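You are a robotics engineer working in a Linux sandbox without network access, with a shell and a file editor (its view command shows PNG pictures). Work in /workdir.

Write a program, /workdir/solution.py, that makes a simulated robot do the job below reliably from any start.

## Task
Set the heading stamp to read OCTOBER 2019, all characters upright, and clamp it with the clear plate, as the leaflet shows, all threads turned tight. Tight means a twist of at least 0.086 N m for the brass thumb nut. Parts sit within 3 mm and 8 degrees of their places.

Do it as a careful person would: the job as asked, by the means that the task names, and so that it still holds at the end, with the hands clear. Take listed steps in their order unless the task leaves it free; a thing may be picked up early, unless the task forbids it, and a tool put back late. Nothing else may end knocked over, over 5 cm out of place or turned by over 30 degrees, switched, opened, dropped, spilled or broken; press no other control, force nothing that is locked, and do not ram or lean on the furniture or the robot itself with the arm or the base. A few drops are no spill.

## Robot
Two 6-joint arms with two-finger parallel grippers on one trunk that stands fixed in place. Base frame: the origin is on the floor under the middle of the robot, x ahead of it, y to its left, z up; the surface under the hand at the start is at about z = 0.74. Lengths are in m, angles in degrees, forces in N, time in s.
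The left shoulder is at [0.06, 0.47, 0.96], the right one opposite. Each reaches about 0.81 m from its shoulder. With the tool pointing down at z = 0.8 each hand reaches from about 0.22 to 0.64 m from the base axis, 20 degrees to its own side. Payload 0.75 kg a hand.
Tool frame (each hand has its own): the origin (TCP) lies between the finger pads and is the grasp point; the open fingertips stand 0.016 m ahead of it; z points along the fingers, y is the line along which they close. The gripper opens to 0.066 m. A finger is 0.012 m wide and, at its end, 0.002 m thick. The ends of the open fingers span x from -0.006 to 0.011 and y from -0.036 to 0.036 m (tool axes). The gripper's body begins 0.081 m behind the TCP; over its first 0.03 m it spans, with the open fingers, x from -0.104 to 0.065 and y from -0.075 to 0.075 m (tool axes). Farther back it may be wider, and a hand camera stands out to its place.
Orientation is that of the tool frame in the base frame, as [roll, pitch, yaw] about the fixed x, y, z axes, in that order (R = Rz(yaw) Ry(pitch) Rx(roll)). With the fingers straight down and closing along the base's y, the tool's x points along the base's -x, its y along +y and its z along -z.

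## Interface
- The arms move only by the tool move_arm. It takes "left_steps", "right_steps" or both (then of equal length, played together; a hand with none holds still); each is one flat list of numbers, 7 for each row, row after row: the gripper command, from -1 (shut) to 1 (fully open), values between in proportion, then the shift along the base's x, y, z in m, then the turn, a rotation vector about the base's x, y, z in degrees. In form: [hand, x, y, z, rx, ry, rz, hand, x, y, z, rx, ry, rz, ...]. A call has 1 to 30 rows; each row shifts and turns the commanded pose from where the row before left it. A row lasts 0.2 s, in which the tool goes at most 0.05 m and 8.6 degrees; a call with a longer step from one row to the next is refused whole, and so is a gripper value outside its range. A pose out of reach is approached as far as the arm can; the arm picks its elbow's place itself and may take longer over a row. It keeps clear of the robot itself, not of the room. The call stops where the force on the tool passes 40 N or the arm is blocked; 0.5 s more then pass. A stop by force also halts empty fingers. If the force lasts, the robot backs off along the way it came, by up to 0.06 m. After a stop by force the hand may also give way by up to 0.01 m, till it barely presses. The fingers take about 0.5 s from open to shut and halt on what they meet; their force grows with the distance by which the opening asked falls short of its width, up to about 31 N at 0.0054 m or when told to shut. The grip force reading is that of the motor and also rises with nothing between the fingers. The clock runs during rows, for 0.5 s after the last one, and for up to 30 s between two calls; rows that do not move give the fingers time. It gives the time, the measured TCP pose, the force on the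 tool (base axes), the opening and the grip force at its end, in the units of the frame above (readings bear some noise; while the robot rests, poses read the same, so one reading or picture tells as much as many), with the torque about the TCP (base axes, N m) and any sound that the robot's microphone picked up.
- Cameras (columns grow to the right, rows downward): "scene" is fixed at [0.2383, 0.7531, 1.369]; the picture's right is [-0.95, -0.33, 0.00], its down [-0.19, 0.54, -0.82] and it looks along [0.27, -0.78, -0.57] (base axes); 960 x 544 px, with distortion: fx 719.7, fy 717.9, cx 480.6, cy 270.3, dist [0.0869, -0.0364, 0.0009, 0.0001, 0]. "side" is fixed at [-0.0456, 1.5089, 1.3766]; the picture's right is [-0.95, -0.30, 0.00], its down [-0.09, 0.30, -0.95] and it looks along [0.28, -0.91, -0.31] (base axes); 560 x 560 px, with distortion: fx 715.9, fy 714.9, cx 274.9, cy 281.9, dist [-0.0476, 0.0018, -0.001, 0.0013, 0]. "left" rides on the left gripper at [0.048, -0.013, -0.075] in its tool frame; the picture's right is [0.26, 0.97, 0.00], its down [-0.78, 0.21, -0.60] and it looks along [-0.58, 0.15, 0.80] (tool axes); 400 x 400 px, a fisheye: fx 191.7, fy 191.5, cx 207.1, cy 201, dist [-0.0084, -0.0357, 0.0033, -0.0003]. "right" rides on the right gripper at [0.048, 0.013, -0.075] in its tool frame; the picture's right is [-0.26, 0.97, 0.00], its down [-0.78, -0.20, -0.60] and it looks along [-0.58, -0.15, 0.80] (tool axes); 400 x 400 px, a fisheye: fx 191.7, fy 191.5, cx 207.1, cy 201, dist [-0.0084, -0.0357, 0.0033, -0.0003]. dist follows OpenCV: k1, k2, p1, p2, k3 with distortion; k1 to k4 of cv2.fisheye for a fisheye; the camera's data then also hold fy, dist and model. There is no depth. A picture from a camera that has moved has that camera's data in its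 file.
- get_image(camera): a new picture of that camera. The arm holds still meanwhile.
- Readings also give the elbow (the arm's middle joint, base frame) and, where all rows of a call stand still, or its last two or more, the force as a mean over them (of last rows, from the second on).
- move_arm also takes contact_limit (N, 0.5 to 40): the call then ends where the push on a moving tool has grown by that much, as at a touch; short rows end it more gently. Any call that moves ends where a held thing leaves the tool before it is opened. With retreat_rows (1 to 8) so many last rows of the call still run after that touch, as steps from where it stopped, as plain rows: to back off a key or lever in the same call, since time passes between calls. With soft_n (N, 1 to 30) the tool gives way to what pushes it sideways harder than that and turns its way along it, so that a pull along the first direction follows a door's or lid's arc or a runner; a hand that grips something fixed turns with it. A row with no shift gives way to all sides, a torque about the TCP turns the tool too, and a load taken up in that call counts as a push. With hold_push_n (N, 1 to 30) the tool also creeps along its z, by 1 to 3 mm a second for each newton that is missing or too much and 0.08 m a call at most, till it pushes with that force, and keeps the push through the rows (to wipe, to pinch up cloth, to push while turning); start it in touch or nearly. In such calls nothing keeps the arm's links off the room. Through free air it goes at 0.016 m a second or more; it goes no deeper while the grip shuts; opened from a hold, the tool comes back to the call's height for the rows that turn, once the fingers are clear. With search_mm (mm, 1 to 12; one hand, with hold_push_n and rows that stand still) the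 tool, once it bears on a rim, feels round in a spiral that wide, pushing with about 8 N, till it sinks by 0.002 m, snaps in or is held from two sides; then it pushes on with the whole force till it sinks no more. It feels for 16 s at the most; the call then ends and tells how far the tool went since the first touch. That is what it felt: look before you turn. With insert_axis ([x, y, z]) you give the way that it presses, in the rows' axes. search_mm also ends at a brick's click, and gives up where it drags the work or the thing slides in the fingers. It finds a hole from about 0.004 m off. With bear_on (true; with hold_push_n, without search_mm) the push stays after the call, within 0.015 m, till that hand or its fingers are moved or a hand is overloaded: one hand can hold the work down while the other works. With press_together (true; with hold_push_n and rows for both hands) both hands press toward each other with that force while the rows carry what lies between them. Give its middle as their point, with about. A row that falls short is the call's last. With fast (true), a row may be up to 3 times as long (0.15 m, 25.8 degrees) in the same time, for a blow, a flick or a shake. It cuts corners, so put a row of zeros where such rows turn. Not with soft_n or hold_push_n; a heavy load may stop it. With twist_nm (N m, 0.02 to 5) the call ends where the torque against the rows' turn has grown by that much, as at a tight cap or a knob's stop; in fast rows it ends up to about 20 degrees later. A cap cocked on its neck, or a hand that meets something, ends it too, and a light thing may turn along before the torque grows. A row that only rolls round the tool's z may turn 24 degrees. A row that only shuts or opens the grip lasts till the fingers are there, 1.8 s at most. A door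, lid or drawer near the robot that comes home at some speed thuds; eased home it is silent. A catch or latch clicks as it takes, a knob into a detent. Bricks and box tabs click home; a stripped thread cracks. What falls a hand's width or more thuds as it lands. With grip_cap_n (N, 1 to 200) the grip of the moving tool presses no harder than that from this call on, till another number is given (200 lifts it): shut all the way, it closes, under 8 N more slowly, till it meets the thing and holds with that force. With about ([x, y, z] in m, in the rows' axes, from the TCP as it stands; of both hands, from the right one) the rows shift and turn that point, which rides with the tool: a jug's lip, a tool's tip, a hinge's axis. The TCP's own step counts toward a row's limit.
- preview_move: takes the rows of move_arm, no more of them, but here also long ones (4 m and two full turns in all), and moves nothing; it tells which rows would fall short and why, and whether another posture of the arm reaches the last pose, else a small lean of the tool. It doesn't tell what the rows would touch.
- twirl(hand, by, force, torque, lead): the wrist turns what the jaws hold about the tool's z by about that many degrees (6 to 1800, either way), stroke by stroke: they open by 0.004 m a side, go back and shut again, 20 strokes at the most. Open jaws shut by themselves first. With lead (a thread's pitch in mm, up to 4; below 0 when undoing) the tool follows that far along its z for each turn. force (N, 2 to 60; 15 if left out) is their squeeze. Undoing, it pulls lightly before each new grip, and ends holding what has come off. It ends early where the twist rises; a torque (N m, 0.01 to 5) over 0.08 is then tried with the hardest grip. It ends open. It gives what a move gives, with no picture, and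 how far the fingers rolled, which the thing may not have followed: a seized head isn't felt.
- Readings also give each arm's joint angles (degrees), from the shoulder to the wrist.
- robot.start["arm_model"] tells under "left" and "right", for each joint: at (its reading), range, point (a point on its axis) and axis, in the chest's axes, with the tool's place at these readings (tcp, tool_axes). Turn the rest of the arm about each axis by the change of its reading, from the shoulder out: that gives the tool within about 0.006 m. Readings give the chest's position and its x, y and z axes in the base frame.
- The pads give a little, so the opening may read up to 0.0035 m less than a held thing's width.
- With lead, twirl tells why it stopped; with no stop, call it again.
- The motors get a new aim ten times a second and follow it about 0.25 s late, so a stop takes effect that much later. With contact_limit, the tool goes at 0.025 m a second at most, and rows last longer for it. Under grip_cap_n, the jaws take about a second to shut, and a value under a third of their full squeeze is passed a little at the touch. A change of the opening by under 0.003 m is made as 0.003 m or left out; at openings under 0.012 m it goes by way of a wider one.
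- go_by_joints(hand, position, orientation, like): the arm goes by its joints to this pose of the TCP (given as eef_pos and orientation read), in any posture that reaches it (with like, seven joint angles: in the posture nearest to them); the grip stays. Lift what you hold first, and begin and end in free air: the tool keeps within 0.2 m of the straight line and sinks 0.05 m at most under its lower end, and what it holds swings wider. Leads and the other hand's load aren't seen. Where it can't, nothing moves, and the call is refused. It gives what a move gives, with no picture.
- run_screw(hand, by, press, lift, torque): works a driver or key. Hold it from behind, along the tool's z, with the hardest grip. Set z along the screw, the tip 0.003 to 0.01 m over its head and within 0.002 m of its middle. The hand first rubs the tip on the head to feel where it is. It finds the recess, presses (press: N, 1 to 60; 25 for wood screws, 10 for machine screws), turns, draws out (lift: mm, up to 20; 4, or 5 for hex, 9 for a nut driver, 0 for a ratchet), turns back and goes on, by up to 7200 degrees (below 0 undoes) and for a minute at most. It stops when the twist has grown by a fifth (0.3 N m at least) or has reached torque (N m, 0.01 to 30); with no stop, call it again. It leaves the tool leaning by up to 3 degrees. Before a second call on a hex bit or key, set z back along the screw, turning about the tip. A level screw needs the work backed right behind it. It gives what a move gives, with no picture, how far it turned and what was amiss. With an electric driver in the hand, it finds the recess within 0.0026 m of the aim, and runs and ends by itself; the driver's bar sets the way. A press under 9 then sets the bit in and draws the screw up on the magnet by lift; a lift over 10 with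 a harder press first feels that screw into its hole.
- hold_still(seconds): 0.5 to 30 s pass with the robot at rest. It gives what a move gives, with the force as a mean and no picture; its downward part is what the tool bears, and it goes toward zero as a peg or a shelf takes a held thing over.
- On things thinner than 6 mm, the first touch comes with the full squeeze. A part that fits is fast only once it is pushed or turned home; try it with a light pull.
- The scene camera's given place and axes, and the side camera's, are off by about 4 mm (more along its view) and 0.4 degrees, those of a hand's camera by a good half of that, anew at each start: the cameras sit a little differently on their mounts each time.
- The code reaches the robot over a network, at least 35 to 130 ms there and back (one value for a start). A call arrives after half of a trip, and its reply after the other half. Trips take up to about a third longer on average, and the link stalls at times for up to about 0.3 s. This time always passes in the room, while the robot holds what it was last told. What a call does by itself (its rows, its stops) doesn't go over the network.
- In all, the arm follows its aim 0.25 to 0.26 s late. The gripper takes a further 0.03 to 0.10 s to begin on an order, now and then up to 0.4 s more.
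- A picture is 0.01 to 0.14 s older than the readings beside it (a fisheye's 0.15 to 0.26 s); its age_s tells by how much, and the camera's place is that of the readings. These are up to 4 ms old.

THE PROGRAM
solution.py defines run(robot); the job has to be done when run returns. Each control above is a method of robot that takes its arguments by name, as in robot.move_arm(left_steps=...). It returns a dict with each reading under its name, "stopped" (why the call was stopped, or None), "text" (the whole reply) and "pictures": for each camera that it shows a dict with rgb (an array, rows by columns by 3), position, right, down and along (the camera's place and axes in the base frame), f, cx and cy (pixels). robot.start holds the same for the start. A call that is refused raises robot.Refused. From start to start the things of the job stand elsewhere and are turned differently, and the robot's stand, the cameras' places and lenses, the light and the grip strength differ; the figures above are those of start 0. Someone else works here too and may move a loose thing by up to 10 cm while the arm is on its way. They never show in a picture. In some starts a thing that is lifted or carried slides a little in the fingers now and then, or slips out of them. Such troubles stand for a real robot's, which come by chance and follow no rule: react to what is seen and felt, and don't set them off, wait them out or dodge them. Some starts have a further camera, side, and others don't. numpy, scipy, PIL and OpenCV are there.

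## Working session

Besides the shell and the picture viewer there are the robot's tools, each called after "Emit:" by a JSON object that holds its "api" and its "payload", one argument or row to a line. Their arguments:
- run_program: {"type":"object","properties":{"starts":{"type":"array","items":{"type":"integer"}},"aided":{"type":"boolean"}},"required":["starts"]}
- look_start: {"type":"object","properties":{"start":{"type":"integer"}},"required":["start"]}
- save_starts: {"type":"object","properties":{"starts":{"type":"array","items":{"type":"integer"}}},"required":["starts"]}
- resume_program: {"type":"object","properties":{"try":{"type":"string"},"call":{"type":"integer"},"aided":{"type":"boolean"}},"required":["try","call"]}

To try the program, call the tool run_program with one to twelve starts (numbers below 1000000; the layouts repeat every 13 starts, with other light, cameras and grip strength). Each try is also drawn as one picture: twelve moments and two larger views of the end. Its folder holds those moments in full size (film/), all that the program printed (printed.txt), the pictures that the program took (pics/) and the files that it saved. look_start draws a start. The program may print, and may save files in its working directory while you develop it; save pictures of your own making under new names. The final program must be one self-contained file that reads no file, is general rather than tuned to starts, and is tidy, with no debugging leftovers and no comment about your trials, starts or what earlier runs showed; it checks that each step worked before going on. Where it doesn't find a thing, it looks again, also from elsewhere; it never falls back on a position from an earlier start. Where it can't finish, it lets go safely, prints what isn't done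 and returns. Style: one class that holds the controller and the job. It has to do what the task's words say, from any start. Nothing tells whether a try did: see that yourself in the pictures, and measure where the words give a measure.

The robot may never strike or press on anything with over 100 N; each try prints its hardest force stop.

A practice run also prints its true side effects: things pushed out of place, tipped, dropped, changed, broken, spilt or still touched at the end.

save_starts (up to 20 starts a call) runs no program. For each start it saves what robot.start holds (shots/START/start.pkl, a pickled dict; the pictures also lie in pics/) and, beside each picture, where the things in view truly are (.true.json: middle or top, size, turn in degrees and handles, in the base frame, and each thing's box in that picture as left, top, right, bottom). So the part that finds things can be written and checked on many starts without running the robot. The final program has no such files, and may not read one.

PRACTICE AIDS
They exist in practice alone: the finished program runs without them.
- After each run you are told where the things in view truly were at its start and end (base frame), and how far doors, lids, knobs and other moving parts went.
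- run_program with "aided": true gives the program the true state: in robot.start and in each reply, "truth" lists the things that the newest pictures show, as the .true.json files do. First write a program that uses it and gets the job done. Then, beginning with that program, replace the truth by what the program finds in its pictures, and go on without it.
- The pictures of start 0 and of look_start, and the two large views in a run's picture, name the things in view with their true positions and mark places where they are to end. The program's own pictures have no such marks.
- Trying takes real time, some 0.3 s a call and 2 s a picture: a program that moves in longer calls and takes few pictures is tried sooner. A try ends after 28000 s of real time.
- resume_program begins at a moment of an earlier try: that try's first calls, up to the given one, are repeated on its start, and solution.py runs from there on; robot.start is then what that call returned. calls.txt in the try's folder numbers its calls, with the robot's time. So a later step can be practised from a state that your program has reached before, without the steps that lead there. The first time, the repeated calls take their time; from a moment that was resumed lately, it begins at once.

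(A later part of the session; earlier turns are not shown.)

```bash
cd /workdir && cat src/o_skills.py
```

```text
    # ------------------------------------------------------------ planning

    def strain(self, arm, tool):
        """How awkward a pose is for an arm: by the hand's lean, by stretch and by roll; infinite out of reach."""
        if not (self.reaches(arm, tool) and self.reaches(arm, raised(tool, 0.04), -0.003)):
            return np.inf
        q, reach = backward(arm.shoulder, tool)
        return lean_of(tool) + 15 * max(0, reach - 0.575) + 0.02 * abs(q[5])

    @staticmethod
    def swept(thing, place, grip):
        """Points that the open hand passes on the last of its way to a grip."""
        points = hand_points(grip_width(thing.kind, grip) + 0.01)
        return np.vstack([apply(drawn_back(place @ grip, distance), points) for distance in (0, 0.015, 0.04)])

    def room_for(self, arm, thing, place, grip, but=()):
        """How clear the open hand keeps of other things on its way to this grip, or None if it can't get there."""
        if lean_of(place @ grip) > deg(58) or not self.reaches(arm, place @ grip):
            return None
        gap = self.clearance([np.eye(4)], self.swept(thing, place, grip), [thing, *but])
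        return gap if gap > -0.0015 else None

    def ways_to_take(self, thing, options=None, but=()):
        """(cost, arm, grip) of those options in which a thing can be taken where it is, the best first."""
        options = options or [(cost, arm, grip) for cost, grip in carrying_grips(thing) for arm in self.arms]
        ways = [(cost + self.strain(arm, thing.pose @ grip) + 150 * max(0, 0.006 - gap), arm, grip)
                for cost, arm, grip in options if (gap := self.room_for(arm, thing, thing.pose, grip, but)) is not None]
        return sorted((way for way in ways if way[0] < np.inf), key=lambda way: way[0])

    def ways_to_mount(self, kind, goals):
        """(cost, arm, grip) of the easier ways to bring a kind of thing to one of the goals."""
        ways = [(min(self.strain(arm, goal @ grip) for goal in goals), arm, grip)
                for arm in self.arms for grip in final_grips(kind)]
        best = min(way[0] for way in ways)
        if best == np.inf:
            raise Setback(f"the place of the {kind} is out of reach")
        return sorted((way for way in ways if way[0] < best + 0.25), key=lambda way: way[0])

    def free_spots(self, thing, near):
        """Places on the table with room all round for a thing, those nearest to a point first."""
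        spots = flat_grid(0.16, 0.42, 0.02).reshape(-1, 3) + [0.38, 0, TABLE + 0.005]
        others = [other for other in self.things if other is not thing]
        room = np.min([distance_to(other, spots) for other in others] + [spots[:, 0] - NEAR_EDGE + 0.015], 0)
        spots = spots[room > (0.045 if thing.kind == "plate" else 0.035)]
        return spots[np.argsort(norm(spots[:, :2] - near[:2]))]

    def fits_in(self, thing, place, gap):
        body = np.vstack([box_points(box, 0.02) for box in thing.boxes])
        return self.clearance([raised(place, 0.001)], body, [thing]) > gap and apply(place, body)[:, 0].min() > NEAR_EDGE

    def place_for(self, arm, thing, grip, put, spots, useful):
        """The first pose on these spots in which an arm can set a thing down, and which is useful."""
        lean = lean_of(put(np.zeros(3), 0) @ grip)
        spots = spots[norm(spots[:, :2] - arm.shoulder[:2]) < WRIST_REACH - 0.012 + WRIST_TO_TCP * np.sin(lean)]
        for spot, yaw in itertools.product(spots[:200 * (lean < deg(58))], deg(np.arange(0, 360, 30))):
            place = put(spot, yaw)
            if (self.reaches(arm, place @ grip, 0.012) and abs(self.joints_for(arm, place @ grip)[3]) < 0.7 and useful(place)
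                    and (self.room_for(arm, thing, place, grip) or 0) > 0.008 and self.fits_in(thing, place, 0.012)):
                return place
        return None

    def stopover(self, thing, near, useful):
        """An arm, a grip and a useful place on the table to bring a thing to, or None.

        A peg on its side that can't be stood up at once is laid where it can.
        """
        def can_stand_up(place):
            return any(self.reaches(arm, place @ grip, 0.04) and (self.room_for(arm, thing, place, grip) or 0) > 0.008
                       for arm in self.arms for grip in raising)

        spots, stand = self.free_spots(thing, near), functools.partial(upright, thing.kind)
        choices = [(stand, useful, self.ways_to_take(thing))]
        if is_lying(thing):
            raising = [grip for cost, grip in carrying_grips(thing) if cost < 0.1]
            ways = self.ways_to_take(thing, list(itertools.product([0], self.arms, raising)))
            choices = [(stand, useful, ways), (stand, lambda place: True, ways), (lying, can_stand_up, choices[0][2])]
        for put, good, ways in choices:
            for _, arm, grip in ways[:10]:
                place = self.place_for(arm, thing, grip, put, spots, good)
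                if place is not None:
                    return arm, grip, place
        return None

    def loose_parts(self):
        """The things that are yet to be mounted; nothing else may be moved."""
        return [thing for thing in self.things if thing not in self.mounted and (
            thing.kind in ("plate", "nut")
            or thing.kind == "peg" and (thing.glyph or "?") in WORDS + "?" and not self.is_set(thing))]

    def blockers(self, thing):
        """Loose parts that keep the hand from a thing; first those that block the easiest way."""
        parts, ways = [part for part in self.loose_parts() if part is not thing], []
        for cost, _, grip in self.ways_to_take(thing, but=parts):
            points = self.swept(thing, thing.pose, grip)
            blocking = [part for part in parts if distance_to(part, points).min() < 0.002]
            ways.append((cost + 0.5 * len(blocking), blocking))
        return list(dict.fromkeys(part for _, blocking in sorted(ways, key=lambda way: way[0]) for part in blocking))

    # ------------------------------------------------------------ taking and setting down

    def take(self, arm, thing, grip):
        """Looks at a thing once more from just above, and grips it."""
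        planned, hover = thing.pose.copy(), drawn_back(thing.pose @ grip, 0.04)
        oblique = lean_of(hover) > deg(21)
        if oblique and not self.confirm(thing):
            raise Setback(f"the {thing.kind} isn't where it was")
        arm.opening = FULL_OPENING
        self.hover(arm, hover)
        if not oblique and self.look(arm) is not thing.shot and not (thing in self.things and self.confirm(thing)):
            raise Setback(f"the {thing.kind} isn't where it was")
        period = np.pi if thing.kind == "plate" else 2 * np.pi
        turn = wrap(yaw_of(thing.pose @ inverse(planned)), period) * (thing.kind != "nut")
        thing.pose = pose(thing.pose[:3, 3], about(2, turn) @ planned[:3, :3])
        room = self.room_for(arm, thing, planned, grip)
        if norm(thing.pose[:3, 3] - planned[:3, 3]) > 0.008 or abs(turn) > deg(10) or room is None:
            raise Setback(f"things have moved around the {thing.kind}")
        if norm(self.tool(arm)[:3, 3] - hover[:3, 3]) > 0.01:
            arm.opening = FULL_OPENING
            self.hover(arm, hover)
        tool, width = thing.pose @ grip, grip_width(thing.kind, grip)
        wide = arm.opening = width + float(np.clip(2 * room + 0.004, 0.009, 0.016))
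        self.descend(arm, tool)
        self.set_opening(arm, 0.0)
        print("   took", arm.name, thing.kind, thing.glyph, "width", arm.width, "lean", round(np.degrees(lean_of(tool))), "room", round(room, 3))  #DBG
        if not 0.012 < arm.width < width + 0.002:
            self.let_go(arm, wide)
            thing.distance = 1.0
            raise Setback(f"the fingers have missed the {thing.kind}")
        self.forget(thing)
        arm.held, arm.grip = thing, self.squeezed(thing, grip, inverse(thing.pose) @ self.tool(arm))

    @staticmethod
    def squeezed(thing, planned, reached):
        """The grip once the pads have centred a thing and laid its faces to theirs."""
        off = inverse(planned) @ reached
        turn = spin_of(off[:3, :3]) * [0, 1, thing.kind == "plate"]
        return planned @ pose(PAD + (apply(off, PAD) - PAD) * [1, 0, 1], spin(turn)) @ pose(-PAD)

    def descend(self, arm, tool):
        """Brings the open fingers to their grip; a part of a near miss is allowed for at the next try."""
        aim = tool
        for _ in range(3):
            self.glide(arm, drawn_back(aim, 0.018), aim)
            miss = apply(self.tool(arm), PAD) - apply(tool, PAD)
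            print("   descended", np.round(miss * 1e3, 1))  #DBG
            if norm(miss * [1, 1, 0.8 if miss[2] > 0 else 1]) < 0.003:
                return
            aim = shifted(aim, -0.3 * miss * (norm(miss) < 0.006))
            self.move(arm, drawn_back(tool, 0.03), stride=0.008)
            self.glide(arm, drawn_back(aim, 0.018))
        raise Setback("the fingers don't get down to their grip")

    def let_go(self, arm, opening):
        self.set_opening(arm, opening)
        self.move(arm, drawn_back(self.tool(arm), 0.035), stride=0.008, rest=3)

    def release(self, arm, place):
        thing, arm.held = arm.held, None
        thing.pose, thing.distance = place, 1.0
        self.things.append(thing)
        self.let_go(arm, arm.width + 0.013)

    def set_down(self, arm, place):
        tool = place @ arm.grip
        self.travel(arm, raised(tool, 0.02))
        self.glide(arm, raised(tool, 0.008), back=raised)
        self.glide(arm, raised(tool, 0.008), raised(tool, -0.0015), back=raised)
        reached = self.tool(arm) @ inverse(arm.grip)
        print("   set down", np.round(place[:2, 3], 3), np.round((reached[:3, 3] - place[:3, 3]) * 1e3, 1))  #DBG
        if arm.held.kind == "peg" and not arm.held.glyph and place[2, 2] > 0.5:
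            arm.held.glyph, arm.held.votes = "?", {}
        self.release(arm, pose([*reached[:2, 3], place[2, 3]], place[:3, :3]))

    def carry(self, thing, arm, grip, place):
        """Brings a thing to another place on the table, after a look that this is free."""
        self.look_at(arm, np.r_[place[:2, 3], TABLE + 0.02], 0.17)
        if thing not in self.things or not self.fits_in(thing, place, 0.008):
            raise Setback(f"things have moved where the {thing.kind} is to go")
        self.take(arm, thing, grip)
        self.set_down(arm, place)
        if thing.glyph == "?" or is_lying(thing) or askew(thing.kind, grip) > 0.1:
            self.confirm(thing)

    def move_aside(self, parts, *away_from):
        """Takes the first of these parts that can be had, or one that blocks them, well away from some poses."""
        points = np.array(away_from)[:, :3, 3]
        for _ in range(2):
            for part in parts:
                plan = self.stopover(part, np.r_[0.3, points[0, 1], TABLE],
                                     lambda place: norm(place[:3, 3] - points).min() > 0.19)
                if plan:
                    return self.carry(part, *plan)
            parts = [blocker for part in parts for blocker in self.blockers(part)]
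        raise Setback("no way is free for the hand")

    def fetch(self, thing, goals):
        """Takes a thing in a grip in which it can be mounted and gives the arm, or brings it a step nearer to that."""
        def mountable(place):
            return any(self.reaches(arm, place @ grip, 0.01) and (self.room_for(arm, thing, place, grip) or 0) > 0.004
                       for _, arm, grip in mounts[:6])

        mounts = self.ways_to_mount(thing.kind, goals)
        for _, arm, grip in [] if is_lying(thing) else self.ways_to_take(thing, mounts)[:1]:
            self.take(arm, thing, grip)
            return arm
        if not is_lying(thing) or self.confirm(thing):
            plan = self.stopover(thing, goals[0][:3, 3], mountable)
            if plan:
                self.carry(thing, *plan)
            else:
                self.move_aside(self.blockers(thing), thing.pose)
        return None

    def empty_hand(self, arm):
        """After a setback: sets down what the hand still holds, or notes where it has lost it."""
        thing, here = arm.held, self.tool(arm)[:3, 3]
        self.set_opening(arm, 0.0)
        if arm.width < 0.004:
            arm.held, self.lost_at = None, here
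            return
        put = lying if thing.kind == "peg" and lean_of(arm.grip) > deg(58) else functools.partial(upright, thing.kind)
        place = self.place_for(arm, thing, arm.grip, put, self.free_spots(thing, here), lambda place: True)
        if place is None:
            raise Setback(f"there is no room to set the {thing.kind} down")
        self.set_down(arm, place)
        self.confirm(thing)

    def look_for(self, found):
        """Looks round where a thing was last missed, then all over the table, till found() gives something."""
        ring = [] if self.lost_at is None else [(0, 0), (-0.08, 0), (0, 0.09), (0.08, 0), (0, -0.09)]
        for shift in ring:
            point = np.r_[self.lost_at[:2] + shift, TABLE + 0.02]
            self.look_at(self.nearest_arm(point), point, 0.2)
            if found():
                return
        self.lost_at = None
        for shot in self.sweep():
            self.note(shot)
            if found():
                return
        raise Setback("a part can't be found")

    # ------------------------------------------------------------ pegs

    def insert(self, arm, k):
        """Lowers the held peg till its rubber is in the pocket's mouth, and lets it feel its way from there."""
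        def goal(height):
            return raised(self.pocket_pose(k), height - LEDGE) @ arm.grip

        def foot():
            return apply(inverse(self.frame.pose) @ self.tool(arm) @ inverse(arm.grip), -PEG_HEIGHT * UP) - POCKETS[k]

        gate, peg = PEG_HEIGHT + 0.007, arm.held
        for _ in range(2):
            self.hover_over_frame(arm, lambda: goal(gate + 0.003))
            self.glide(arm, goal(gate), goal(0.01), back=raised)
            print("   peck", k, round(np.degrees(lean_of(self.tool(arm)))), np.round(foot() * 1e3, 1), self.reply[arm.name + "_wrist_force"])  #DBG
            self.feel_down(arm, 8, 3)
            print("   search", np.round(foot() * 1e3, 1), (self.reply["stopped"] or "")[30:60])  #DBG
            if foot()[2] < 0.009:
                self.release(arm, self.pocket_pose(k))
                if self.look(arm) is not peg.shot and peg in self.things:
                    self.confirm(peg)
                return
        raise Setback("the peg won't go into its pocket")

    def pegs_for(self, glyph):
        """The pegs that may show a glyph: those read so, then doubtful ones, then those on their sides."""
        def say(peg):
            return max([0] + [vote for key, vote in peg.votes.items() if key[0] == glyph]) / max([1e-9, *peg.votes.values()])

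        loose = [peg for peg in self.things if peg.kind == "peg" and not self.is_set(peg)]
        read = [peg for peg in loose
                if peg.glyph == glyph or peg.glyph and (not peg.votes or say(peg) > 0.3 and peg.distance > 0.16)]
        return (sorted(read, key=lambda peg: (peg.glyph != glyph, -say(peg), norm(peg.pose[:3, 3] - self.frame.pose[:3, 3])))
                + sorted((peg for peg in loose if not peg.glyph), key=lambda peg: not peg.sure))

    def set_peg(self, k):
        wrong = [peg for peg in self.things if self.pocket_of(peg) == k]
        if wrong:
            if self.confirm(wrong[0]) and not self.is_set(wrong[0]):
                self.move_aside(wrong, wrong[0].pose)
            return
        if not self.pegs_for(WORDS[k]):
            self.look_for(lambda: self.pegs_for(WORDS[k]))
        peg = self.pegs_for(WORDS[k])[0]
        if peg.glyph not in (None, WORDS[k]):
            self.confirm(peg)
        elif arm := self.fetch(peg, [self.pocket_pose(k)]):
            self.insert(arm, k)
            self.recalibrate()

    def read_words(self):
        """Reads all set pegs once more before the plate covers them."""
        middle = raised(self.frame.pose, PEG_HEIGHT)[:3, 3]
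        shot = self.look_at(self.nearest_arm(middle), middle, 0.15)
        for peg in [peg for peg in self.things if self.is_set(peg) and peg.shot is not shot]:
            if peg.shot is not shot:
                self.confirm(peg)
        self.proofread = all(map(self.pocket_done, range(len(WORDS))))
```

```bash
cd /workdir && cat src/p_job.py
```

```text
    # ------------------------------------------------------------ the plate

    def loose(self, kind):
        return [thing for thing in self.things if thing.kind == kind and thing not in self.mounted]

    def pick(self, kind, near):
        if not self.loose(kind):
            self.look_for(lambda: self.loose(kind))
        return min(self.loose(kind), key=lambda thing: norm(thing.pose[:2, 3] - near[:2]))

    def plate_pose(self, height=LEDGE + PEG_HEIGHT, turn=0.0):
        return self.frame.pose @ pose([0, 0, height + KNOB_HEIGHT], about(2, turn))

    def sight(self, shot, kind, place, within):
        """Where a picture shows the plate's knob or a nut near this place, or None."""
        fit = fit_round(shot.view, self.camera(shot), kind, place)
        print("   sits", kind, np.round((inverse(place) @ fit.pose)[:2, 3] * 1e3, 1), round(fit.score, 2), round(fit.shown, 2))  #DBG
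        good = fit.score > (0.45 if kind == "nut" else 0.2) and norm(fit.pose[:2, 3] - place[:2, 3]) < within
        return fit.pose if good else None

    def set_plate(self):
        plate = self.pick("plate", self.frame.pose[:3, 3])
        arm = self.fetch(plate, [self.plate_pose(turn=turn) for turn in (0, np.pi)])
        if arm is None:
            return
        turn = min((0, np.pi), key=lambda turn: self.strain(arm, self.plate_pose(turn=turn) @ arm.grip))

        def holes():
            place = inverse(self.frame.pose) @ self.tool(arm) @ inverse(arm.grip)
            return apply(place, [(x, 0, -KNOB_HEIGHT) for x in (-STUD_X, STUD_X)])

        for twist in deg([0, 0, 0.7, -0.7, 1.4, -1.4]):
            def goal(height):
                return self.plate_pose(height, turn + twist) @ arm.grip

            self.hover_over_frame(arm, lambda: goal(STUD_HEIGHT + 0.01))
            self.glide(arm, goal(STUD_HEIGHT + 0.006), goal(STUD_HEIGHT - 0.009), back=raised)
            print("   plate peck", round(np.degrees(lean_of(self.tool(arm)))), np.round(holes() * 1e3, 1).tolist(), self.reply[arm.name + "_wrist_force"])  #DBG
            if holes()[:, 2].max() > STUD_HEIGHT - 0.0055:
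                self.feel_down(arm, 5, 2.5)
                print("   plate search", np.round(holes() * 1e3, 1).tolist(), (self.reply["stopped"] or "")[30:])  #DBG
            else:
                self.move(arm, raised(self.tool(arm), -0.008), stride=0.004)
                print("   plate seat", np.round(holes() * 1e3, 1).tolist())  #DBG
            if holes()[:, 2].max() < STUD_HEIGHT - 0.008:
                self.release(arm, self.plate_pose(turn=turn))
                return self.check_plate(arm, plate)
        raise Setback("the plate won't go onto the studs")

    def check_plate(self, arm, plate):
        """Makes sure that the plate's knob is over the frame's middle, if need be from several sides."""
        for turns in (None, ANY_SIDE, (1.6, 2.6), (-1.6, -2.6)):
            shot = self.shoot_at(arm, plate.pose[:3, 3], 0.14, turns) if turns else self.shoot(arm)
            if shot and (self.check_frame(shot) or not turns) and self.sight(shot, "plate", plate.pose, 0.003) is not None:
                return self.mounted.append(plate)
        self.forget(plate)
        self.lost_at = plate.pose[:3, 3]
        raise Setback("the plate isn't on the studs")

    # ------------------------------------------------------------ bringing the frame within reach

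    def stud(self, k, frame=None):
        return (self.frame.pose if frame is None else frame) @ pose([STUD_X * (2 * k - 1), 0, STUD_HEIGHT])

    def stretch(self, frame, studs=(0, 1)):
        """How far the farthest of these studs is from its nearest shoulder."""
        shoulders = np.array([arm.shoulder + arm.model[6:9] for arm in self.arms])
        return max(norm((self.stud(k, frame)[:3, 3] - shoulders)[:, :2]).min() for k in studs)

    def dragged(self, k, heading, studs, reach, but):
        """The frame's poses as stud k is drawn along a heading till the studs are in reach; None if it meets something."""
        poses, lever = [self.frame.pose], STUD_X * (2 * k - 1)
        least = min(0.012, self.clearance(poses, FRAME_BODY, but) - 0.001)
        while self.stretch(poses[-1], studs) > reach:
            step = 0.004 * about(2, heading - yaw_of(poses[-1]))[:, 0]
            turn = step[1] * lever / (lever ** 2 + 0.055 ** 2)
            poses.append(poses[-1] @ pose(step - [0, turn * lever, 0], about(2, turn)))
            if len(poses) > 40 or self.clearance(poses[-1:], FRAME_BODY, but) < least:
                return None
        return poses

    def handle(self, k):
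        """Where a stud or the nut on it is gripped, and its width there."""
        nut = self.nut_on(k)
        return (raised(nut.pose, -0.005)[:3, 3], 2 * NUT_RADIUS) if nut else (raised(self.stud(k), -0.001)[:3, 3], 0.006)

    def slide_frame(self):
        """Draws the frame along the table by a stud, since a nut can only be turned from straight above."""
        ways, riders = [], self.riders()
        parts = [part for part in self.loose_parts() if part not in riders]
        far = max((0, 1), key=lambda k: self.stretch(self.frame.pose, [k]))
        aims = [(k, (0, 1), EASY_REACH - 0.012, 0) for k in (0, 1)]
        aims.append((far, [far], self.stretch(self.frame.pose) - 0.045, 1))
        for (k, studs, reach, more_pulls), heading in itertools.product(aims, deg(np.arange(90, 271, 15))):
            poses, (start, width) = self.dragged(k, heading, studs, reach, riders + parts + [self.frame]), self.handle(k)
            if poses is None:
                continue
            gaps = [[distance_to(part, apply(place, FRAME_BODY)).min() for place in poses] for part in parts]
            struck = [part for part, gap in zip(parts, gaps) if min(gap) < min(0.012, gap[0] - 0.001)]
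            hand, ends = hand_points(width + 0.012), (start, apply(poses[-1] @ inverse(poses[0]), start))
            for arm, lean in itertools.product(self.arms, deg(np.arange(0, 36, 5))):
                tools = [grip_at(end, bearing(start - arm.shoulder), lean) for end in ends]
                cost = max(self.strain(arm, tool) for tool in tools) + 0.05 * len(poses) + more_pulls + 2 * len(struck)
                if cost < np.inf and self.clearance(tools, hand, [self.frame] + self.mounted) > 0.001:
                    ways.append((cost, struck, arm, k, poses, tools))
        if not ways:
            raise Setback("there is no room to draw the frame nearer")
        _, struck, arm, k, poses, tools = min(ways, key=lambda way: way[0])
        if struck:
            self.move_aside(struck, *poses)
        else:
            self.draw_frame(arm, k, poses, tools)

    def draw_frame(self, arm, k, poses, tools):
        grip, shift, width = inverse(self.frame.pose) @ tools[0], (tools[1] - tools[0])[:3, 3], self.handle(k)[1]
        arm.opening = width + 0.016
        self.hover_over_frame(arm, lambda: drawn_back(self.frame.pose @ grip, 0.03))
        self.descend(arm, self.frame.pose @ grip)
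        self.set_opening(arm, 0.0)
        start = self.tool(arm)
        print("   slide", arm.name, k, np.round(shift, 3), round(np.degrees(lean_of(start))), arm.width, round(self.stretch(self.frame.pose), 3))  #DBG
        if abs(arm.width - width + 0.001) < 0.003:
            with contextlib.suppress(Setback):
                self.move(arm, shifted(start, shift + 0.004 * unit(shift)), stride=0.004)
            print("   slid", np.round((self.tool(arm) - start)[:3, 3], 3), self.reply[arm.name + "_wrist_force"], arm.width, self.reply["stopped"])  #DBG
            share = np.clip((self.tool(arm) - start)[:3, 3] @ shift / (shift @ shift), 0, 1)
            self.put_frame(poses[round(share * (len(poses) - 1))])
        with contextlib.suppress(Setback):
            self.let_go(arm, width + 0.018)
        self.view_frame(arm)

    # ------------------------------------------------------------ the nuts

    def nut_on(self, k):
        return next((nut for nut in self.mounted if nut.kind == "nut" and nut.stud == k), None)

    def nut_pose(self, k, depth):
        """Where a nut is when its foot lies so deep under the top of a stud."""
        return raised(self.stud(k), NUT_HEIGHT - depth)

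    def wound_back(self, arm, place, grip):
        """The tool's pose for holding a nut at a place, with the wrist wound back for a stroke."""
        return place @ pose([0, 0, 0], about(2, self.joints_for(arm, place @ grip)[5] + STROKE / 2)) @ grip

    def stroke(self, arm, tool, angle, twist):
        """Turns the hand from a pose about the nut in its fingers; tells whether the nut's twist has stopped it."""
        turns = np.linspace(0, angle, int(abs(angle) / deg(8)) + 2)[1:]
        path = [self.joints_for(arm, tool @ pose(PAD, about(2, turn)) @ pose(-PAD)) for turn in turns]
        with contextlib.suppress(Setback):
            self.follow(arm, path, twist_nm=twist)
        return "torque" in (self.reply["stopped"] or "")

    def start_nut(self, k):
        """Sets a nut on a stud and gives it its first turn."""
        nut = self.pick("nut", self.stud(k)[:3, 3])
        arm = self.fetch(nut, [self.nut_pose(k, 0) @ pose([0, 0, 0], about(2, turn)) for turn in deg(np.arange(0, 360, 60))])
        if arm is None:
            return

        def goal(depth):
            return self.wound_back(arm, self.nut_pose(k, depth), arm.grip)

        def foot():
            return apply(inverse(self.stud(k)) @ self.tool(arm) @ inverse(arm.grip), -NUT_HEIGHT * UP)

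        for _ in range(3):
            self.hover_over_frame(arm, lambda: goal(-0.01))
            self.glide(arm, goal(-0.006), goal(LEAD_IN + 0.001), back=raised)
            print("   nut peck", np.round(foot() * 1e3, 1), self.reply[arm.name + "_wrist_force"])  #DBG
            self.stroke(arm, goal(LEAD_IN), STROKE, TIGHT)
            print("   nut roll", np.round(foot() * 1e3, 1), self.reply[arm.name + "_wrist_force"], self.reply["stopped"])  #DBG
            turned = arm.q[5] + STROKE / 2
            if arm.width < 0.004 or not self.reply["stopped"] and foot()[2] < -0.002 and norm(foot()[:2]) < 0.006:
                nut.stud, nut.turned, nut.seated, nut.stops, arm.held = k, turned, False, 0, None
                nut.pose = self.nut_pose(k, LEAD_IN)
                self.things.append(nut)
                self.mounted.append(nut)
                self.let_go(arm, 0.032)
                return
            self.stroke(arm, self.tool(arm), -turned - deg(10), TIGHT)
        raise Setback("the nut won't go onto its stud")

    def grip_nut(self, arm, nut):
        """Finds a nut on its stud and grips it with the wrist wound back."""
        depth, grip = min(LEAD_IN + THREAD * nut.turned / (2 * np.pi), SEAT), final_grips("nut")[0]
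        for _ in range(2):
            nut.pose, arm.opening = self.nut_pose(nut.stud, depth), 0.032
            self.hover(arm, raised(self.wound_back(arm, nut.pose, grip), 0.025), raised)
            seen = self.sight(self.shoot(arm), "nut", nut.pose, 0.006)
            if seen is not None:
                self.put_frame(shifted(self.frame.pose, (seen - nut.pose)[:3, 3]))
                self.descend(arm, self.wound_back(arm, seen, grip))
                self.set_opening(arm, 0.0)
                if 0.015 < arm.width < 0.021:
                    return
                self.let_go(arm, 0.032)
                raise Setback("the fingers have missed the nut")
            self.view_frame(arm)
            if not self.frame_in_reach():
                raise Setback("the frame has moved out of reach")
        self.mounted.remove(nut)
        self.forget(nut)
        self.lost_at = nut.pose[:3, 3]
        raise Setback("the nut isn't on its stud")

    def turn_nut(self, nut, angle, twist):
        """One stroke on a nut on its stud; tells whether it has ended at that twist."""
        arm = self.nearest_arm(nut.pose[:3, 3])
        self.grip_nut(arm, nut)
        start = arm.q[5]
        stopped = self.stroke(arm, self.tool(arm), angle, twist)
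        nut.turned += arm.q[5] - start
        print("   stroke", nut.stud, twist, round(np.degrees(nut.turned)), round(np.degrees(arm.q[5] - start)), stopped, arm.width, np.round((apply(self.tool(arm), PAD) - nut.pose[:3, 3]) * 1e3, 1), [t["yaw"] for t in self.reply.get("truth", []) if "nut" in t["name"]], self.reply.get("sound") or "")  #DBG
        self.let_go(arm, 0.032)
        return stopped

    def run_down(self, nut, most=np.inf):
        nut.seated = self.turn_nut(nut, min(STROKE, most - nut.turned), SEATED) and nut.turned > RUN_DOWN - 3 * np.pi

    def tighten(self, nut):
        """Counts a stop at the full twist; a second one has to come at once.

        Strokes are short here: fingers that slip on a tight nut roll off it and drag the frame.
        """
        before = nut.turned
        if self.turn_nut(nut, SHORT_STROKE, TIGHT) and (not nut.stops or nut.turned - before < deg(22)):
            nut.stops += 1

    # ------------------------------------------------------------ the job

    def pocket_done(self, k):
        return any(self.pocket_of(peg) == k and self.is_set(peg) for peg in self.things)

    def frame_in_reach(self):
        return self.stretch(self.frame.pose) < EASY_REACH + 0.005 * (len(self.mounted) > 1)

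    def steps(self):
        """The job in its order: each step's name, whether it is done, what brings it on, and how often that is tried."""
        partial = functools.partial
        yield "looking over the table", self.things, self.survey, 3
        yield "finding the frame", self.frame, self.look_for_frame, 2
        if not self.mounted:
            name = "drawing the empty frame nearer"
            put_off = self.tries[name] > 6 or any(map(self.is_set, self.things))
            yield name, self.frame_in_reach() or put_off, self.slide_frame, 7
            for k, glyph in enumerate(WORDS):
                yield f"setting peg {k + 1}, {glyph}", self.pocket_done(k), partial(self.set_peg, k), 14
            yield "reading the words", self.proofread, self.read_words, 4
            yield "laying the plate on", False, self.set_plate, 8
        yield "drawing the frame nearer", self.frame_in_reach(), self.slide_frame, 9
        for k in (0, 1):
            yield f"starting nut {k + 1}", self.nut_on(k), partial(self.start_nut, k), 8
            nut = self.nut_on(k)
            down = nut.seated or nut.turned > RUN_DOWN - deg(20)
            yield f"running nut {k + 1} down", down, partial(self.run_down, nut, RUN_DOWN), 18
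        nuts = [self.nut_on(k) for k in (1, 0)]
        for nut in nuts:
            yield f"seating nut {nut.stud + 1}", nut.seated, partial(self.run_down, nut), 7
        for stops, nut in itertools.product((1, 2), nuts):
            name = f"tightening nut {nut.stud + 1}"
            yield name, nut.stops >= stops or self.tries[name] >= 5 * stops, partial(self.tighten, nut), 10
        yield "feeling the full twist on both nuts", all(nut.stops for nut in nuts), None, 0

    def attempt(self, action):
        """Runs an action with empty hands; a setback only ends it."""
        try:
            for arm in self.arms:
                if arm.held:
                    self.empty_hand(arm)
            action()
        except (Setback, self.robot.Refused, ValueError, cv2.error) as setback:
            if isinstance(setback, (ValueError, cv2.error)): print(traceback.format_exc())  #DBG
            print("Setback:", setback)

    def withdraw(self):
        for arm in self.arms:
            arm.opening = FULL_OPENING
            self.park(arm)

    def run(self):
        while step := next((step for step in self.steps() if not step[1]), None):
            name, _, action, most = step
            self.tries[name] += 1
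            if self.tries[name] > most:
                break
            if self.tries[name] == 1: print(name, self.reply["time_s"])  #DBG
            self.attempt(action)
        for _ in range(3):
            if not all(arm.parked for arm in self.arms):
                self.attempt(self.withdraw)
        print(f"Not done: {step[0]}, and what follows it." if step else "Done.")


def run(robot):
    StampSetter(robot).run()
```

```bash
cd /workdir && cat src/m_motion.py src/e_hand.py
```

```text
# ---------------------------------------------------------------- the robot at work

WORDS = "OCTOBER2019"
SAFE_LEVEL = TABLE + STUD_HEIGHT + 0.012
RUN_UP = deg([0.8, 2, -1.5, -2, -2, 2])  # joint travel before an exact move
STILL = np.zeros(6)
ANY_SIDE = (0, 0.9, -0.9, 2.5, -2.5)  # turns of the wrist for a look
EASY_REACH = 0.582  # from a shoulder, with the fingers straight down
STROKE, SHORT_STROKE, THREAD, LEAD_IN = deg(300), deg(45), 0.001, 0.003
SEATED, TIGHT = 0.06, 0.095  # twists at which a stroke ends
SEAT = STUD_HEIGHT - LEDGE - PEG_HEIGHT - SHEET  # how deep a nut goes onto its stud
RUN_DOWN = 2 * np.pi * ((SEAT - LEAD_IN) / THREAD - 0.3)  # both nuts go this far first, lest one lever the plate up


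class Setback(Exception):
    """A step has not worked."""


class StampSetter:
    """Drives the two arms and does the job."""

    def __init__(self, robot):
        self.robot, self.reply = robot, None
        self.stand = make_thing("stand", np.eye(4), [((-0.3, -0.7, 0), (0.165, 0.7, 0.84))])
        self.things, self.frame, self.old_tracks, self.lost_at, self.sweeps = [], None, [], None, 0
        self.mounted, self.proofread, self.tries = [], False, collections.Counter()
        self.arms = [SimpleNamespace(
            name=hand, shoulder=robot.start["arm_model"][hand]["point"][1] + np.round(robot.start["chest position"], 3),
            model=np.zeros(len(MODEL_SPREAD)), fingers=None, opening=FULL_OPENING,
            held=None, grip=None, parked=False, in_step=False) for hand in HANDS]
        self.take_readings(robot.start)
        for arm in self.arms:
            arm.command, arm.sag = arm.q, USUAL_SAG

    # ------------------------------------------------------------ moving

    def take_readings(self, reply):
        for arm in self.arms:
            axes = Rotation.from_euler("xyz", reply[arm.name + "_orientation"], degrees=True).as_matrix()
            arm.q = backward(arm.shoulder, pose(reply[arm.name + "_eef_pos"], axes))[0]
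            arm.width = reply[arm.name + "_gripper_width"]
        self.reply = reply
        return reply

    @staticmethod
    def tool(arm):
        return tool_at(arm, arm.q)

    @staticmethod
    def joints_for(arm, tool):
        return backward(arm.shoulder + arm.model[6:9], tool)[0] - arm.model[:6]

    @staticmethod
    def reaches(arm, tool, spare=0.0):
        q, distance = backward(arm.shoulder + arm.model[6:9], tool)
        return distance < WRIST_REACH - spare and np.all((JOINT_LOW < q - arm.model[:6]) & (q - arm.model[:6] < JOINT_HIGH))

    def clearance(self, tools, points, but=()):
        """How near points that ride on the tool come to the things around; below zero if they meet the table."""
        points = np.vstack([apply(tool, points) for tool in tools])
        if points[:, 2].min() < TABLE:
            return points[:, 2].min() - TABLE
        low = points[points[:, 2] < SAFE_LEVEL + 0.02]
        gaps = [0.03]
        for thing in self.things + [self.stand]:
            near = points if thing.kind in ("leaflet", "stand") else low[norm(low[:, :2] - thing.pose[:2, 3]) < 0.15]
            if len(near) and thing not in but:
                gaps.append(distance_to(thing, near).min())
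        return min(gaps)

    @staticmethod
    def load_points(arm):
        """The hand and what it holds, in the tool's axes."""
        if arm.held is None:
            return hand_points(arm.opening)
        held = np.vstack([box_points(box, 0.02) for box in arm.held.boxes])
        return np.vstack([hand_points(arm.width), apply(inverse(arm.grip), held)])

    @staticmethod
    def grip_command(arm):
        return float(np.clip(2 * arm.opening / FULL_OPENING - 1, -1, 1))

    def send(self, arm, rows, **options):
        """Runs rows on one arm; tells whether they were stopped, which leaves its command unknown."""
        steps = [float(value) for row in rows for value in (self.grip_command(arm), *row)]
        arm.parked = False
        if self.take_readings(self.robot.move_arm(**{arm.name + "_steps": steps}, **options))["stopped"]:
            arm.command, arm.in_step = arm.q, False
        return bool(self.reply["stopped"])

    def get_in_step(self, arm):
        """Tells the arm a whole pose, so that the command which the rows add to is known exactly."""
        arm.sag = np.clip(arm.sag, USUAL_SAG - deg(0.5), USUAL_SAG + deg(0.5))
        tool = forward(arm.shoulder, arm.q + arm.sag)
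        try:
            self.take_readings(self.robot.go_by_joints(
                hand=arm.name, position=tool[:3, 3].tolist(), like=list(self.reply[arm.name + "_joint angles"]),
                orientation=Rotation.from_matrix(tool[:3, :3]).as_euler("xyz", degrees=True).tolist()))
        except self.robot.Refused:
            print("   no sync")  #DBG
            return
        arm.command, arm.in_step = backward(arm.shoulder, tool)[0], not self.reply["stopped"]

    @staticmethod
    def rows_to(arm, command):
        before, after = forward(arm.shoulder, arm.command), forward(arm.shoulder, command)
        shift, turn = after[:3, 3] - before[:3, 3], spin_of(after[:3, :3] @ before[:3, :3].T)
        count = int(max(norm(shift) / 0.045, norm(turn) / deg(8.4))) + 1
        arm.command = command
        return [np.r_[shift, np.degrees(turn)] / count] * count

    def follow(self, arm, path, rest=0, free=False, **options):
        """Runs through joint readings; each joint is aimed ahead by its sag and by what its friction swallows.

        After a move through free air, the friction's share is known and gives the sag anew;
        an unusual sag means that the arm's own command has drifted from the one noted here.
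        """
        anchor, lead = arm.q, np.clip(arm.command - arm.sag - arm.q, -STICKING_LEAD, STICKING_LEAD)
        run, rows = np.zeros(6), []
        for q in path:
            step = q - anchor
            moves, sign = np.abs(step) > deg(0.07), np.sign(step)
            lead = np.where(moves, sign * np.clip(sign * lead, SLIDING_LEAD, STICKING_LEAD), lead)
            run = np.where(moves, np.where(run * step > 0, run, 0) + step, run)
            anchor = np.where(moves, q, anchor)
            rows += self.rows_to(arm, q + lead + arm.sag)
        rows += [STILL] * rest
        for first in range(0, len(rows), 30):
            if self.send(arm, rows[first:first + 30], **options):
                raise Setback(f"the {arm.name} arm has stopped: {self.reply['stopped']}")
        if free:
            lead = np.where(np.abs(run) > 0.7 * np.abs(RUN_UP), np.sign(run) * SLIDING_LEAD, lead)
            arm.sag = np.clip(arm.command - arm.q - lead, -MOST_SAG, MOST_SAG)
            arm.in_step &= np.abs(arm.sag - USUAL_SAG).max() < deg(1.3)

    def line(self, arm, q_from, goal, stride):
        """Joint readings along a straight line; the wrist turns the way its joints allow."""
        q_to, start = self.joints_for(arm, goal), tool_at(arm, q_from)
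        turn = max(np.abs(q_to - q_from)[3:].max(), norm(spin_of(goal[:3, :3] @ start[:3, :3].T)))
        count = int(max(norm(goal[:3, 3] - start[:3, 3]) / stride, turn / deg(7.5))) + 1
        path = []
        for share in np.arange(1, count + 1) / count:
            q = q_from + share * (q_to - q_from)
            tool = pose(start[:3, 3] + share * (goal[:3, 3] - start[:3, 3]), tool_at(arm, q)[:3, :3])
            straight = self.joints_for(arm, tool)
            path.append(straight if self.reaches(arm, tool, -0.003) and abs(straight[5] - q[5]) < 1 else q)
        return path

    def path_through(self, arm, goals, stride=0.04, start=None):
        path = [arm.q if start is None else start]
        for goal in goals:
            path += self.line(arm, path[-1], goal, stride)
        return path[1:]

    def move(self, arm, *goals, stride=0.04, **options):
        self.follow(arm, self.path_through(arm, goals, stride), **options)

    def above(self, arm, tool, level, points):
        """A pose within reach over the tool's in which no point of the hand lies under the level."""
        tool = shifted(tool, UP * max(0, level - apply(tool, points)[:, 2].min()))
        while not self.reaches(arm, tool, -0.003) and norm(tool[:2, 3] - arm.shoulder[:2]) > 0.5:
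            tool = shifted(tool, 0.002 * unit((arm.shoulder - tool[:3, 3]) * [1, 1, 0]))
        return tool

    def travel(self, arm, goal, rest=0):
        """Up, across on a way that is clear, and down; the other arm makes room first."""
        for other in self.arms:
            if other is not arm and not other.parked:
                self.park(other)
        self.cross(arm, goal, rest)

    def cross(self, arm, goal, rest=0):
        points, routes = self.load_points(arm), []
        if not arm.in_step:
            self.move(arm, self.above(arm, self.tool(arm), SAFE_LEVEL, points), stride=0.02)
            self.get_in_step(arm)
        for inward, rise in itertools.product((0, 0.07, 0.15), (0, 0.04, 0.1)):
            ends = [self.above(arm, tool, SAFE_LEVEL + rise, points) for tool in (self.tool(arm), goal)]
            pulled = [shifted(end, inward * unit((arm.shoulder - end[:3, 3]) * [1, 1, 0])) for end in ends if inward]
            lift = self.path_through(arm, ends[:1], 0.02)
            across = self.path_through(arm, pulled + ends[1:], start=lift[-1])
            tools = [tool_at(arm, q) for q in across]
            lowest = min(apply(tool, points)[:, 2].min() for tool in tools) - SAFE_LEVEL + 0.018
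            routes.append((min(self.clearance(tools[:-1] or tools, points), lowest), lift + across))
            if routes[-1][0] > 0.01:
                break
        path = max(routes, key=lambda route: route[0])[1]
        down = self.path_through(arm, [goal], 0.02, path[-1])
        self.follow(arm, path + path[-1:] * (len(down) > 1) + down, rest, free=True)

    def park(self, arm):
        self.cross(arm, pose([0.33, 0.95 * arm.shoulder[1], 0.98], pointing(0)))
        arm.parked = True

    def glide(self, arm, gate, *goals, rest=1, back=drawn_back):
        """Comes in to the gate, and without a halt on to the goals.

        Joints at rest break loose in jumps, so all of them take a run-up.
        A glide to the gate alone makes the next one exact.
        """
        q = self.joints_for(arm, gate)
        run = q - self.joints_for(arm, back(gate, 0.025))
        run = np.where(np.abs(run) > deg(0.2), np.sign(run), np.sign(RUN_UP)) * np.maximum(np.abs(run), np.abs(RUN_UP))
        path = [q - run * share for share in (1, 1, 0.8, 0.6, 0.4, 0.2, 0)]
        self.follow(arm, path + self.path_through(arm, goals, 0.005, q), rest, free=not goals)

    def hover(self, arm, tool, back=drawn_back):
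        self.travel(arm, back(tool, 0.02))
        self.glide(arm, tool, rest=3, back=back)

    def feel_down(self, arm, force, width):
        """Lets the held thing feel round for its hole and pushes it in."""
        self.send(arm, [STILL] * 3, hold_push_n=force, search_mm=width, insert_axis=[0, 0, -1])
        arm.command, arm.in_step = arm.q, False

    def set_opening(self, arm, opening):
        arm.opening = opening
        self.send(arm, [STILL])


# ---------------------------------------------------------------- the hand and its grips

CAMERA_AT = np.array([0.048, 0.0, -0.075])
PAD = np.array([0.003, 0.0, 0.011])  # the point between the pads where things are held


def box_points(box, step):
    """Points on the faces of a box."""
    axes = [np.linspace(low, high, int((high - low) / step) + 2) for low, high in np.transpose(box)]
    points = np.stack(np.meshgrid(*axes), -1).reshape(-1, 3)
    return points[np.any((points == box[0]) | (points == box[1]), 1)]


HAND_BODY = np.vstack([box_points(np.array(box), 0.016) for box in (
    ((-0.035, -0.078, -0.115), (0.035, 0.078, -0.055)), ((0.03, -0.04, -0.11), (0.068, 0.04, -0.072)),
    ((-0.128, -0.035, -0.14), (-0.03, 0.035, -0.088)), ((-0.045, -0.045, -0.24), (0.045, 0.045, -0.14)))])
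FRAME_BODY = box_points(np.array(BODIES["frame"][0]) + [[0, 0, 0.002], [0, 0, 0.01]], 0.008)


def hand_points(opening):
    back, across, out, side = np.meshgrid(np.r_[0:0.03:0.004, 0.035:0.07:0.008], np.linspace(0, 1, 4), (0, 1), (-1, 1))
    x = TIP_X - 0.0051 - 0.33 * back + across * (0.0102 + 0.54 * back)
    fingers = np.stack([x, side * (opening / 2 + out * (0.002 + 0.41 * back)), TIP_Z - back], -1)
    return np.vstack([fingers.reshape(-1, 3), HAND_BODY])


def grip_at(point, heading, lean):
    """The tool's pose in a thing's axes when the pads hold it at this point."""
    axes = pointing(heading, lean)
    return pose(point - axes @ PAD, axes)


def final_grips(kind):
    """The grips in which a thing is mounted: a nut from straight above, the others also with the hand leaning."""
    if kind == "nut":
        return [grip_at(-0.005 * UP, heading, 0) for heading in deg(np.arange(0, 360, 30))]
    depth, first = (0.011, np.pi / 2) if kind == "plate" else (0.008, 0)
    return [grip_at(-depth * UP, first + turn, lean) for turn in (0, np.pi) for lean in deg(np.arange(0, 37, 4))]


def carrying_grips(thing):
    """(cost, grip) of the grips in which a thing can be brought to another place on the table.

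    Grips that miss a peg's faces or take only its top cost more; they serve at the end of the reach.
    """
    headings, leans = deg(np.arange(0, 360, 7.5)), deg(np.r_[-30:0:10, 0:56:5])
    if is_lying(thing):
        grips = [(0, grip_at([-0.0015, 0, -0.013], heading, deg(lean))) for heading, lean in ((0, 55), (np.pi, -40))]
        table = inverse(lying((0, 0), 0))
        grips += [(0.2, table @ grip_at((TABLE + 0.0095) * UP, heading, lean))
                  for heading in headings[::2] for lean in leans]
    else:
        depth = {"peg": 0.011, "nut": 0.006, "plate": 0.009}[thing.kind]
        grips = [(cost, grip_at(about(2, heading) @ point, heading, lean)) for heading in headings for lean in leans
                 for cost, point in [(0, -depth * UP)] + [(0.25, [-0.003, 0, -0.006])] * int(lean > deg(32))]
    return [(cost + 2 * askew(thing.kind, grip), grip) for cost, grip in grips]


def grip_width(kind, grip):
    return np.abs(grip[:3, 1]) @ np.ptp(BODIES["peg"][0], axis=0) if kind == "peg" else 2 * BODIES[kind][0][1][0]


def askew(kind, grip):
    """By what angle a grip misses a peg's faces."""
    return np.arccos(min(1, np.abs(grip[:3, 1]).max())) * (kind == "peg")


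def lean_of(tool):
    return np.arccos(np.clip(-tool[2, 2], -1, 1))


def drawn_back(tool, distance):
    return tool @ pose([0, 0, -distance])


def raised(place, height):
    return shifted(place, height * UP)
```

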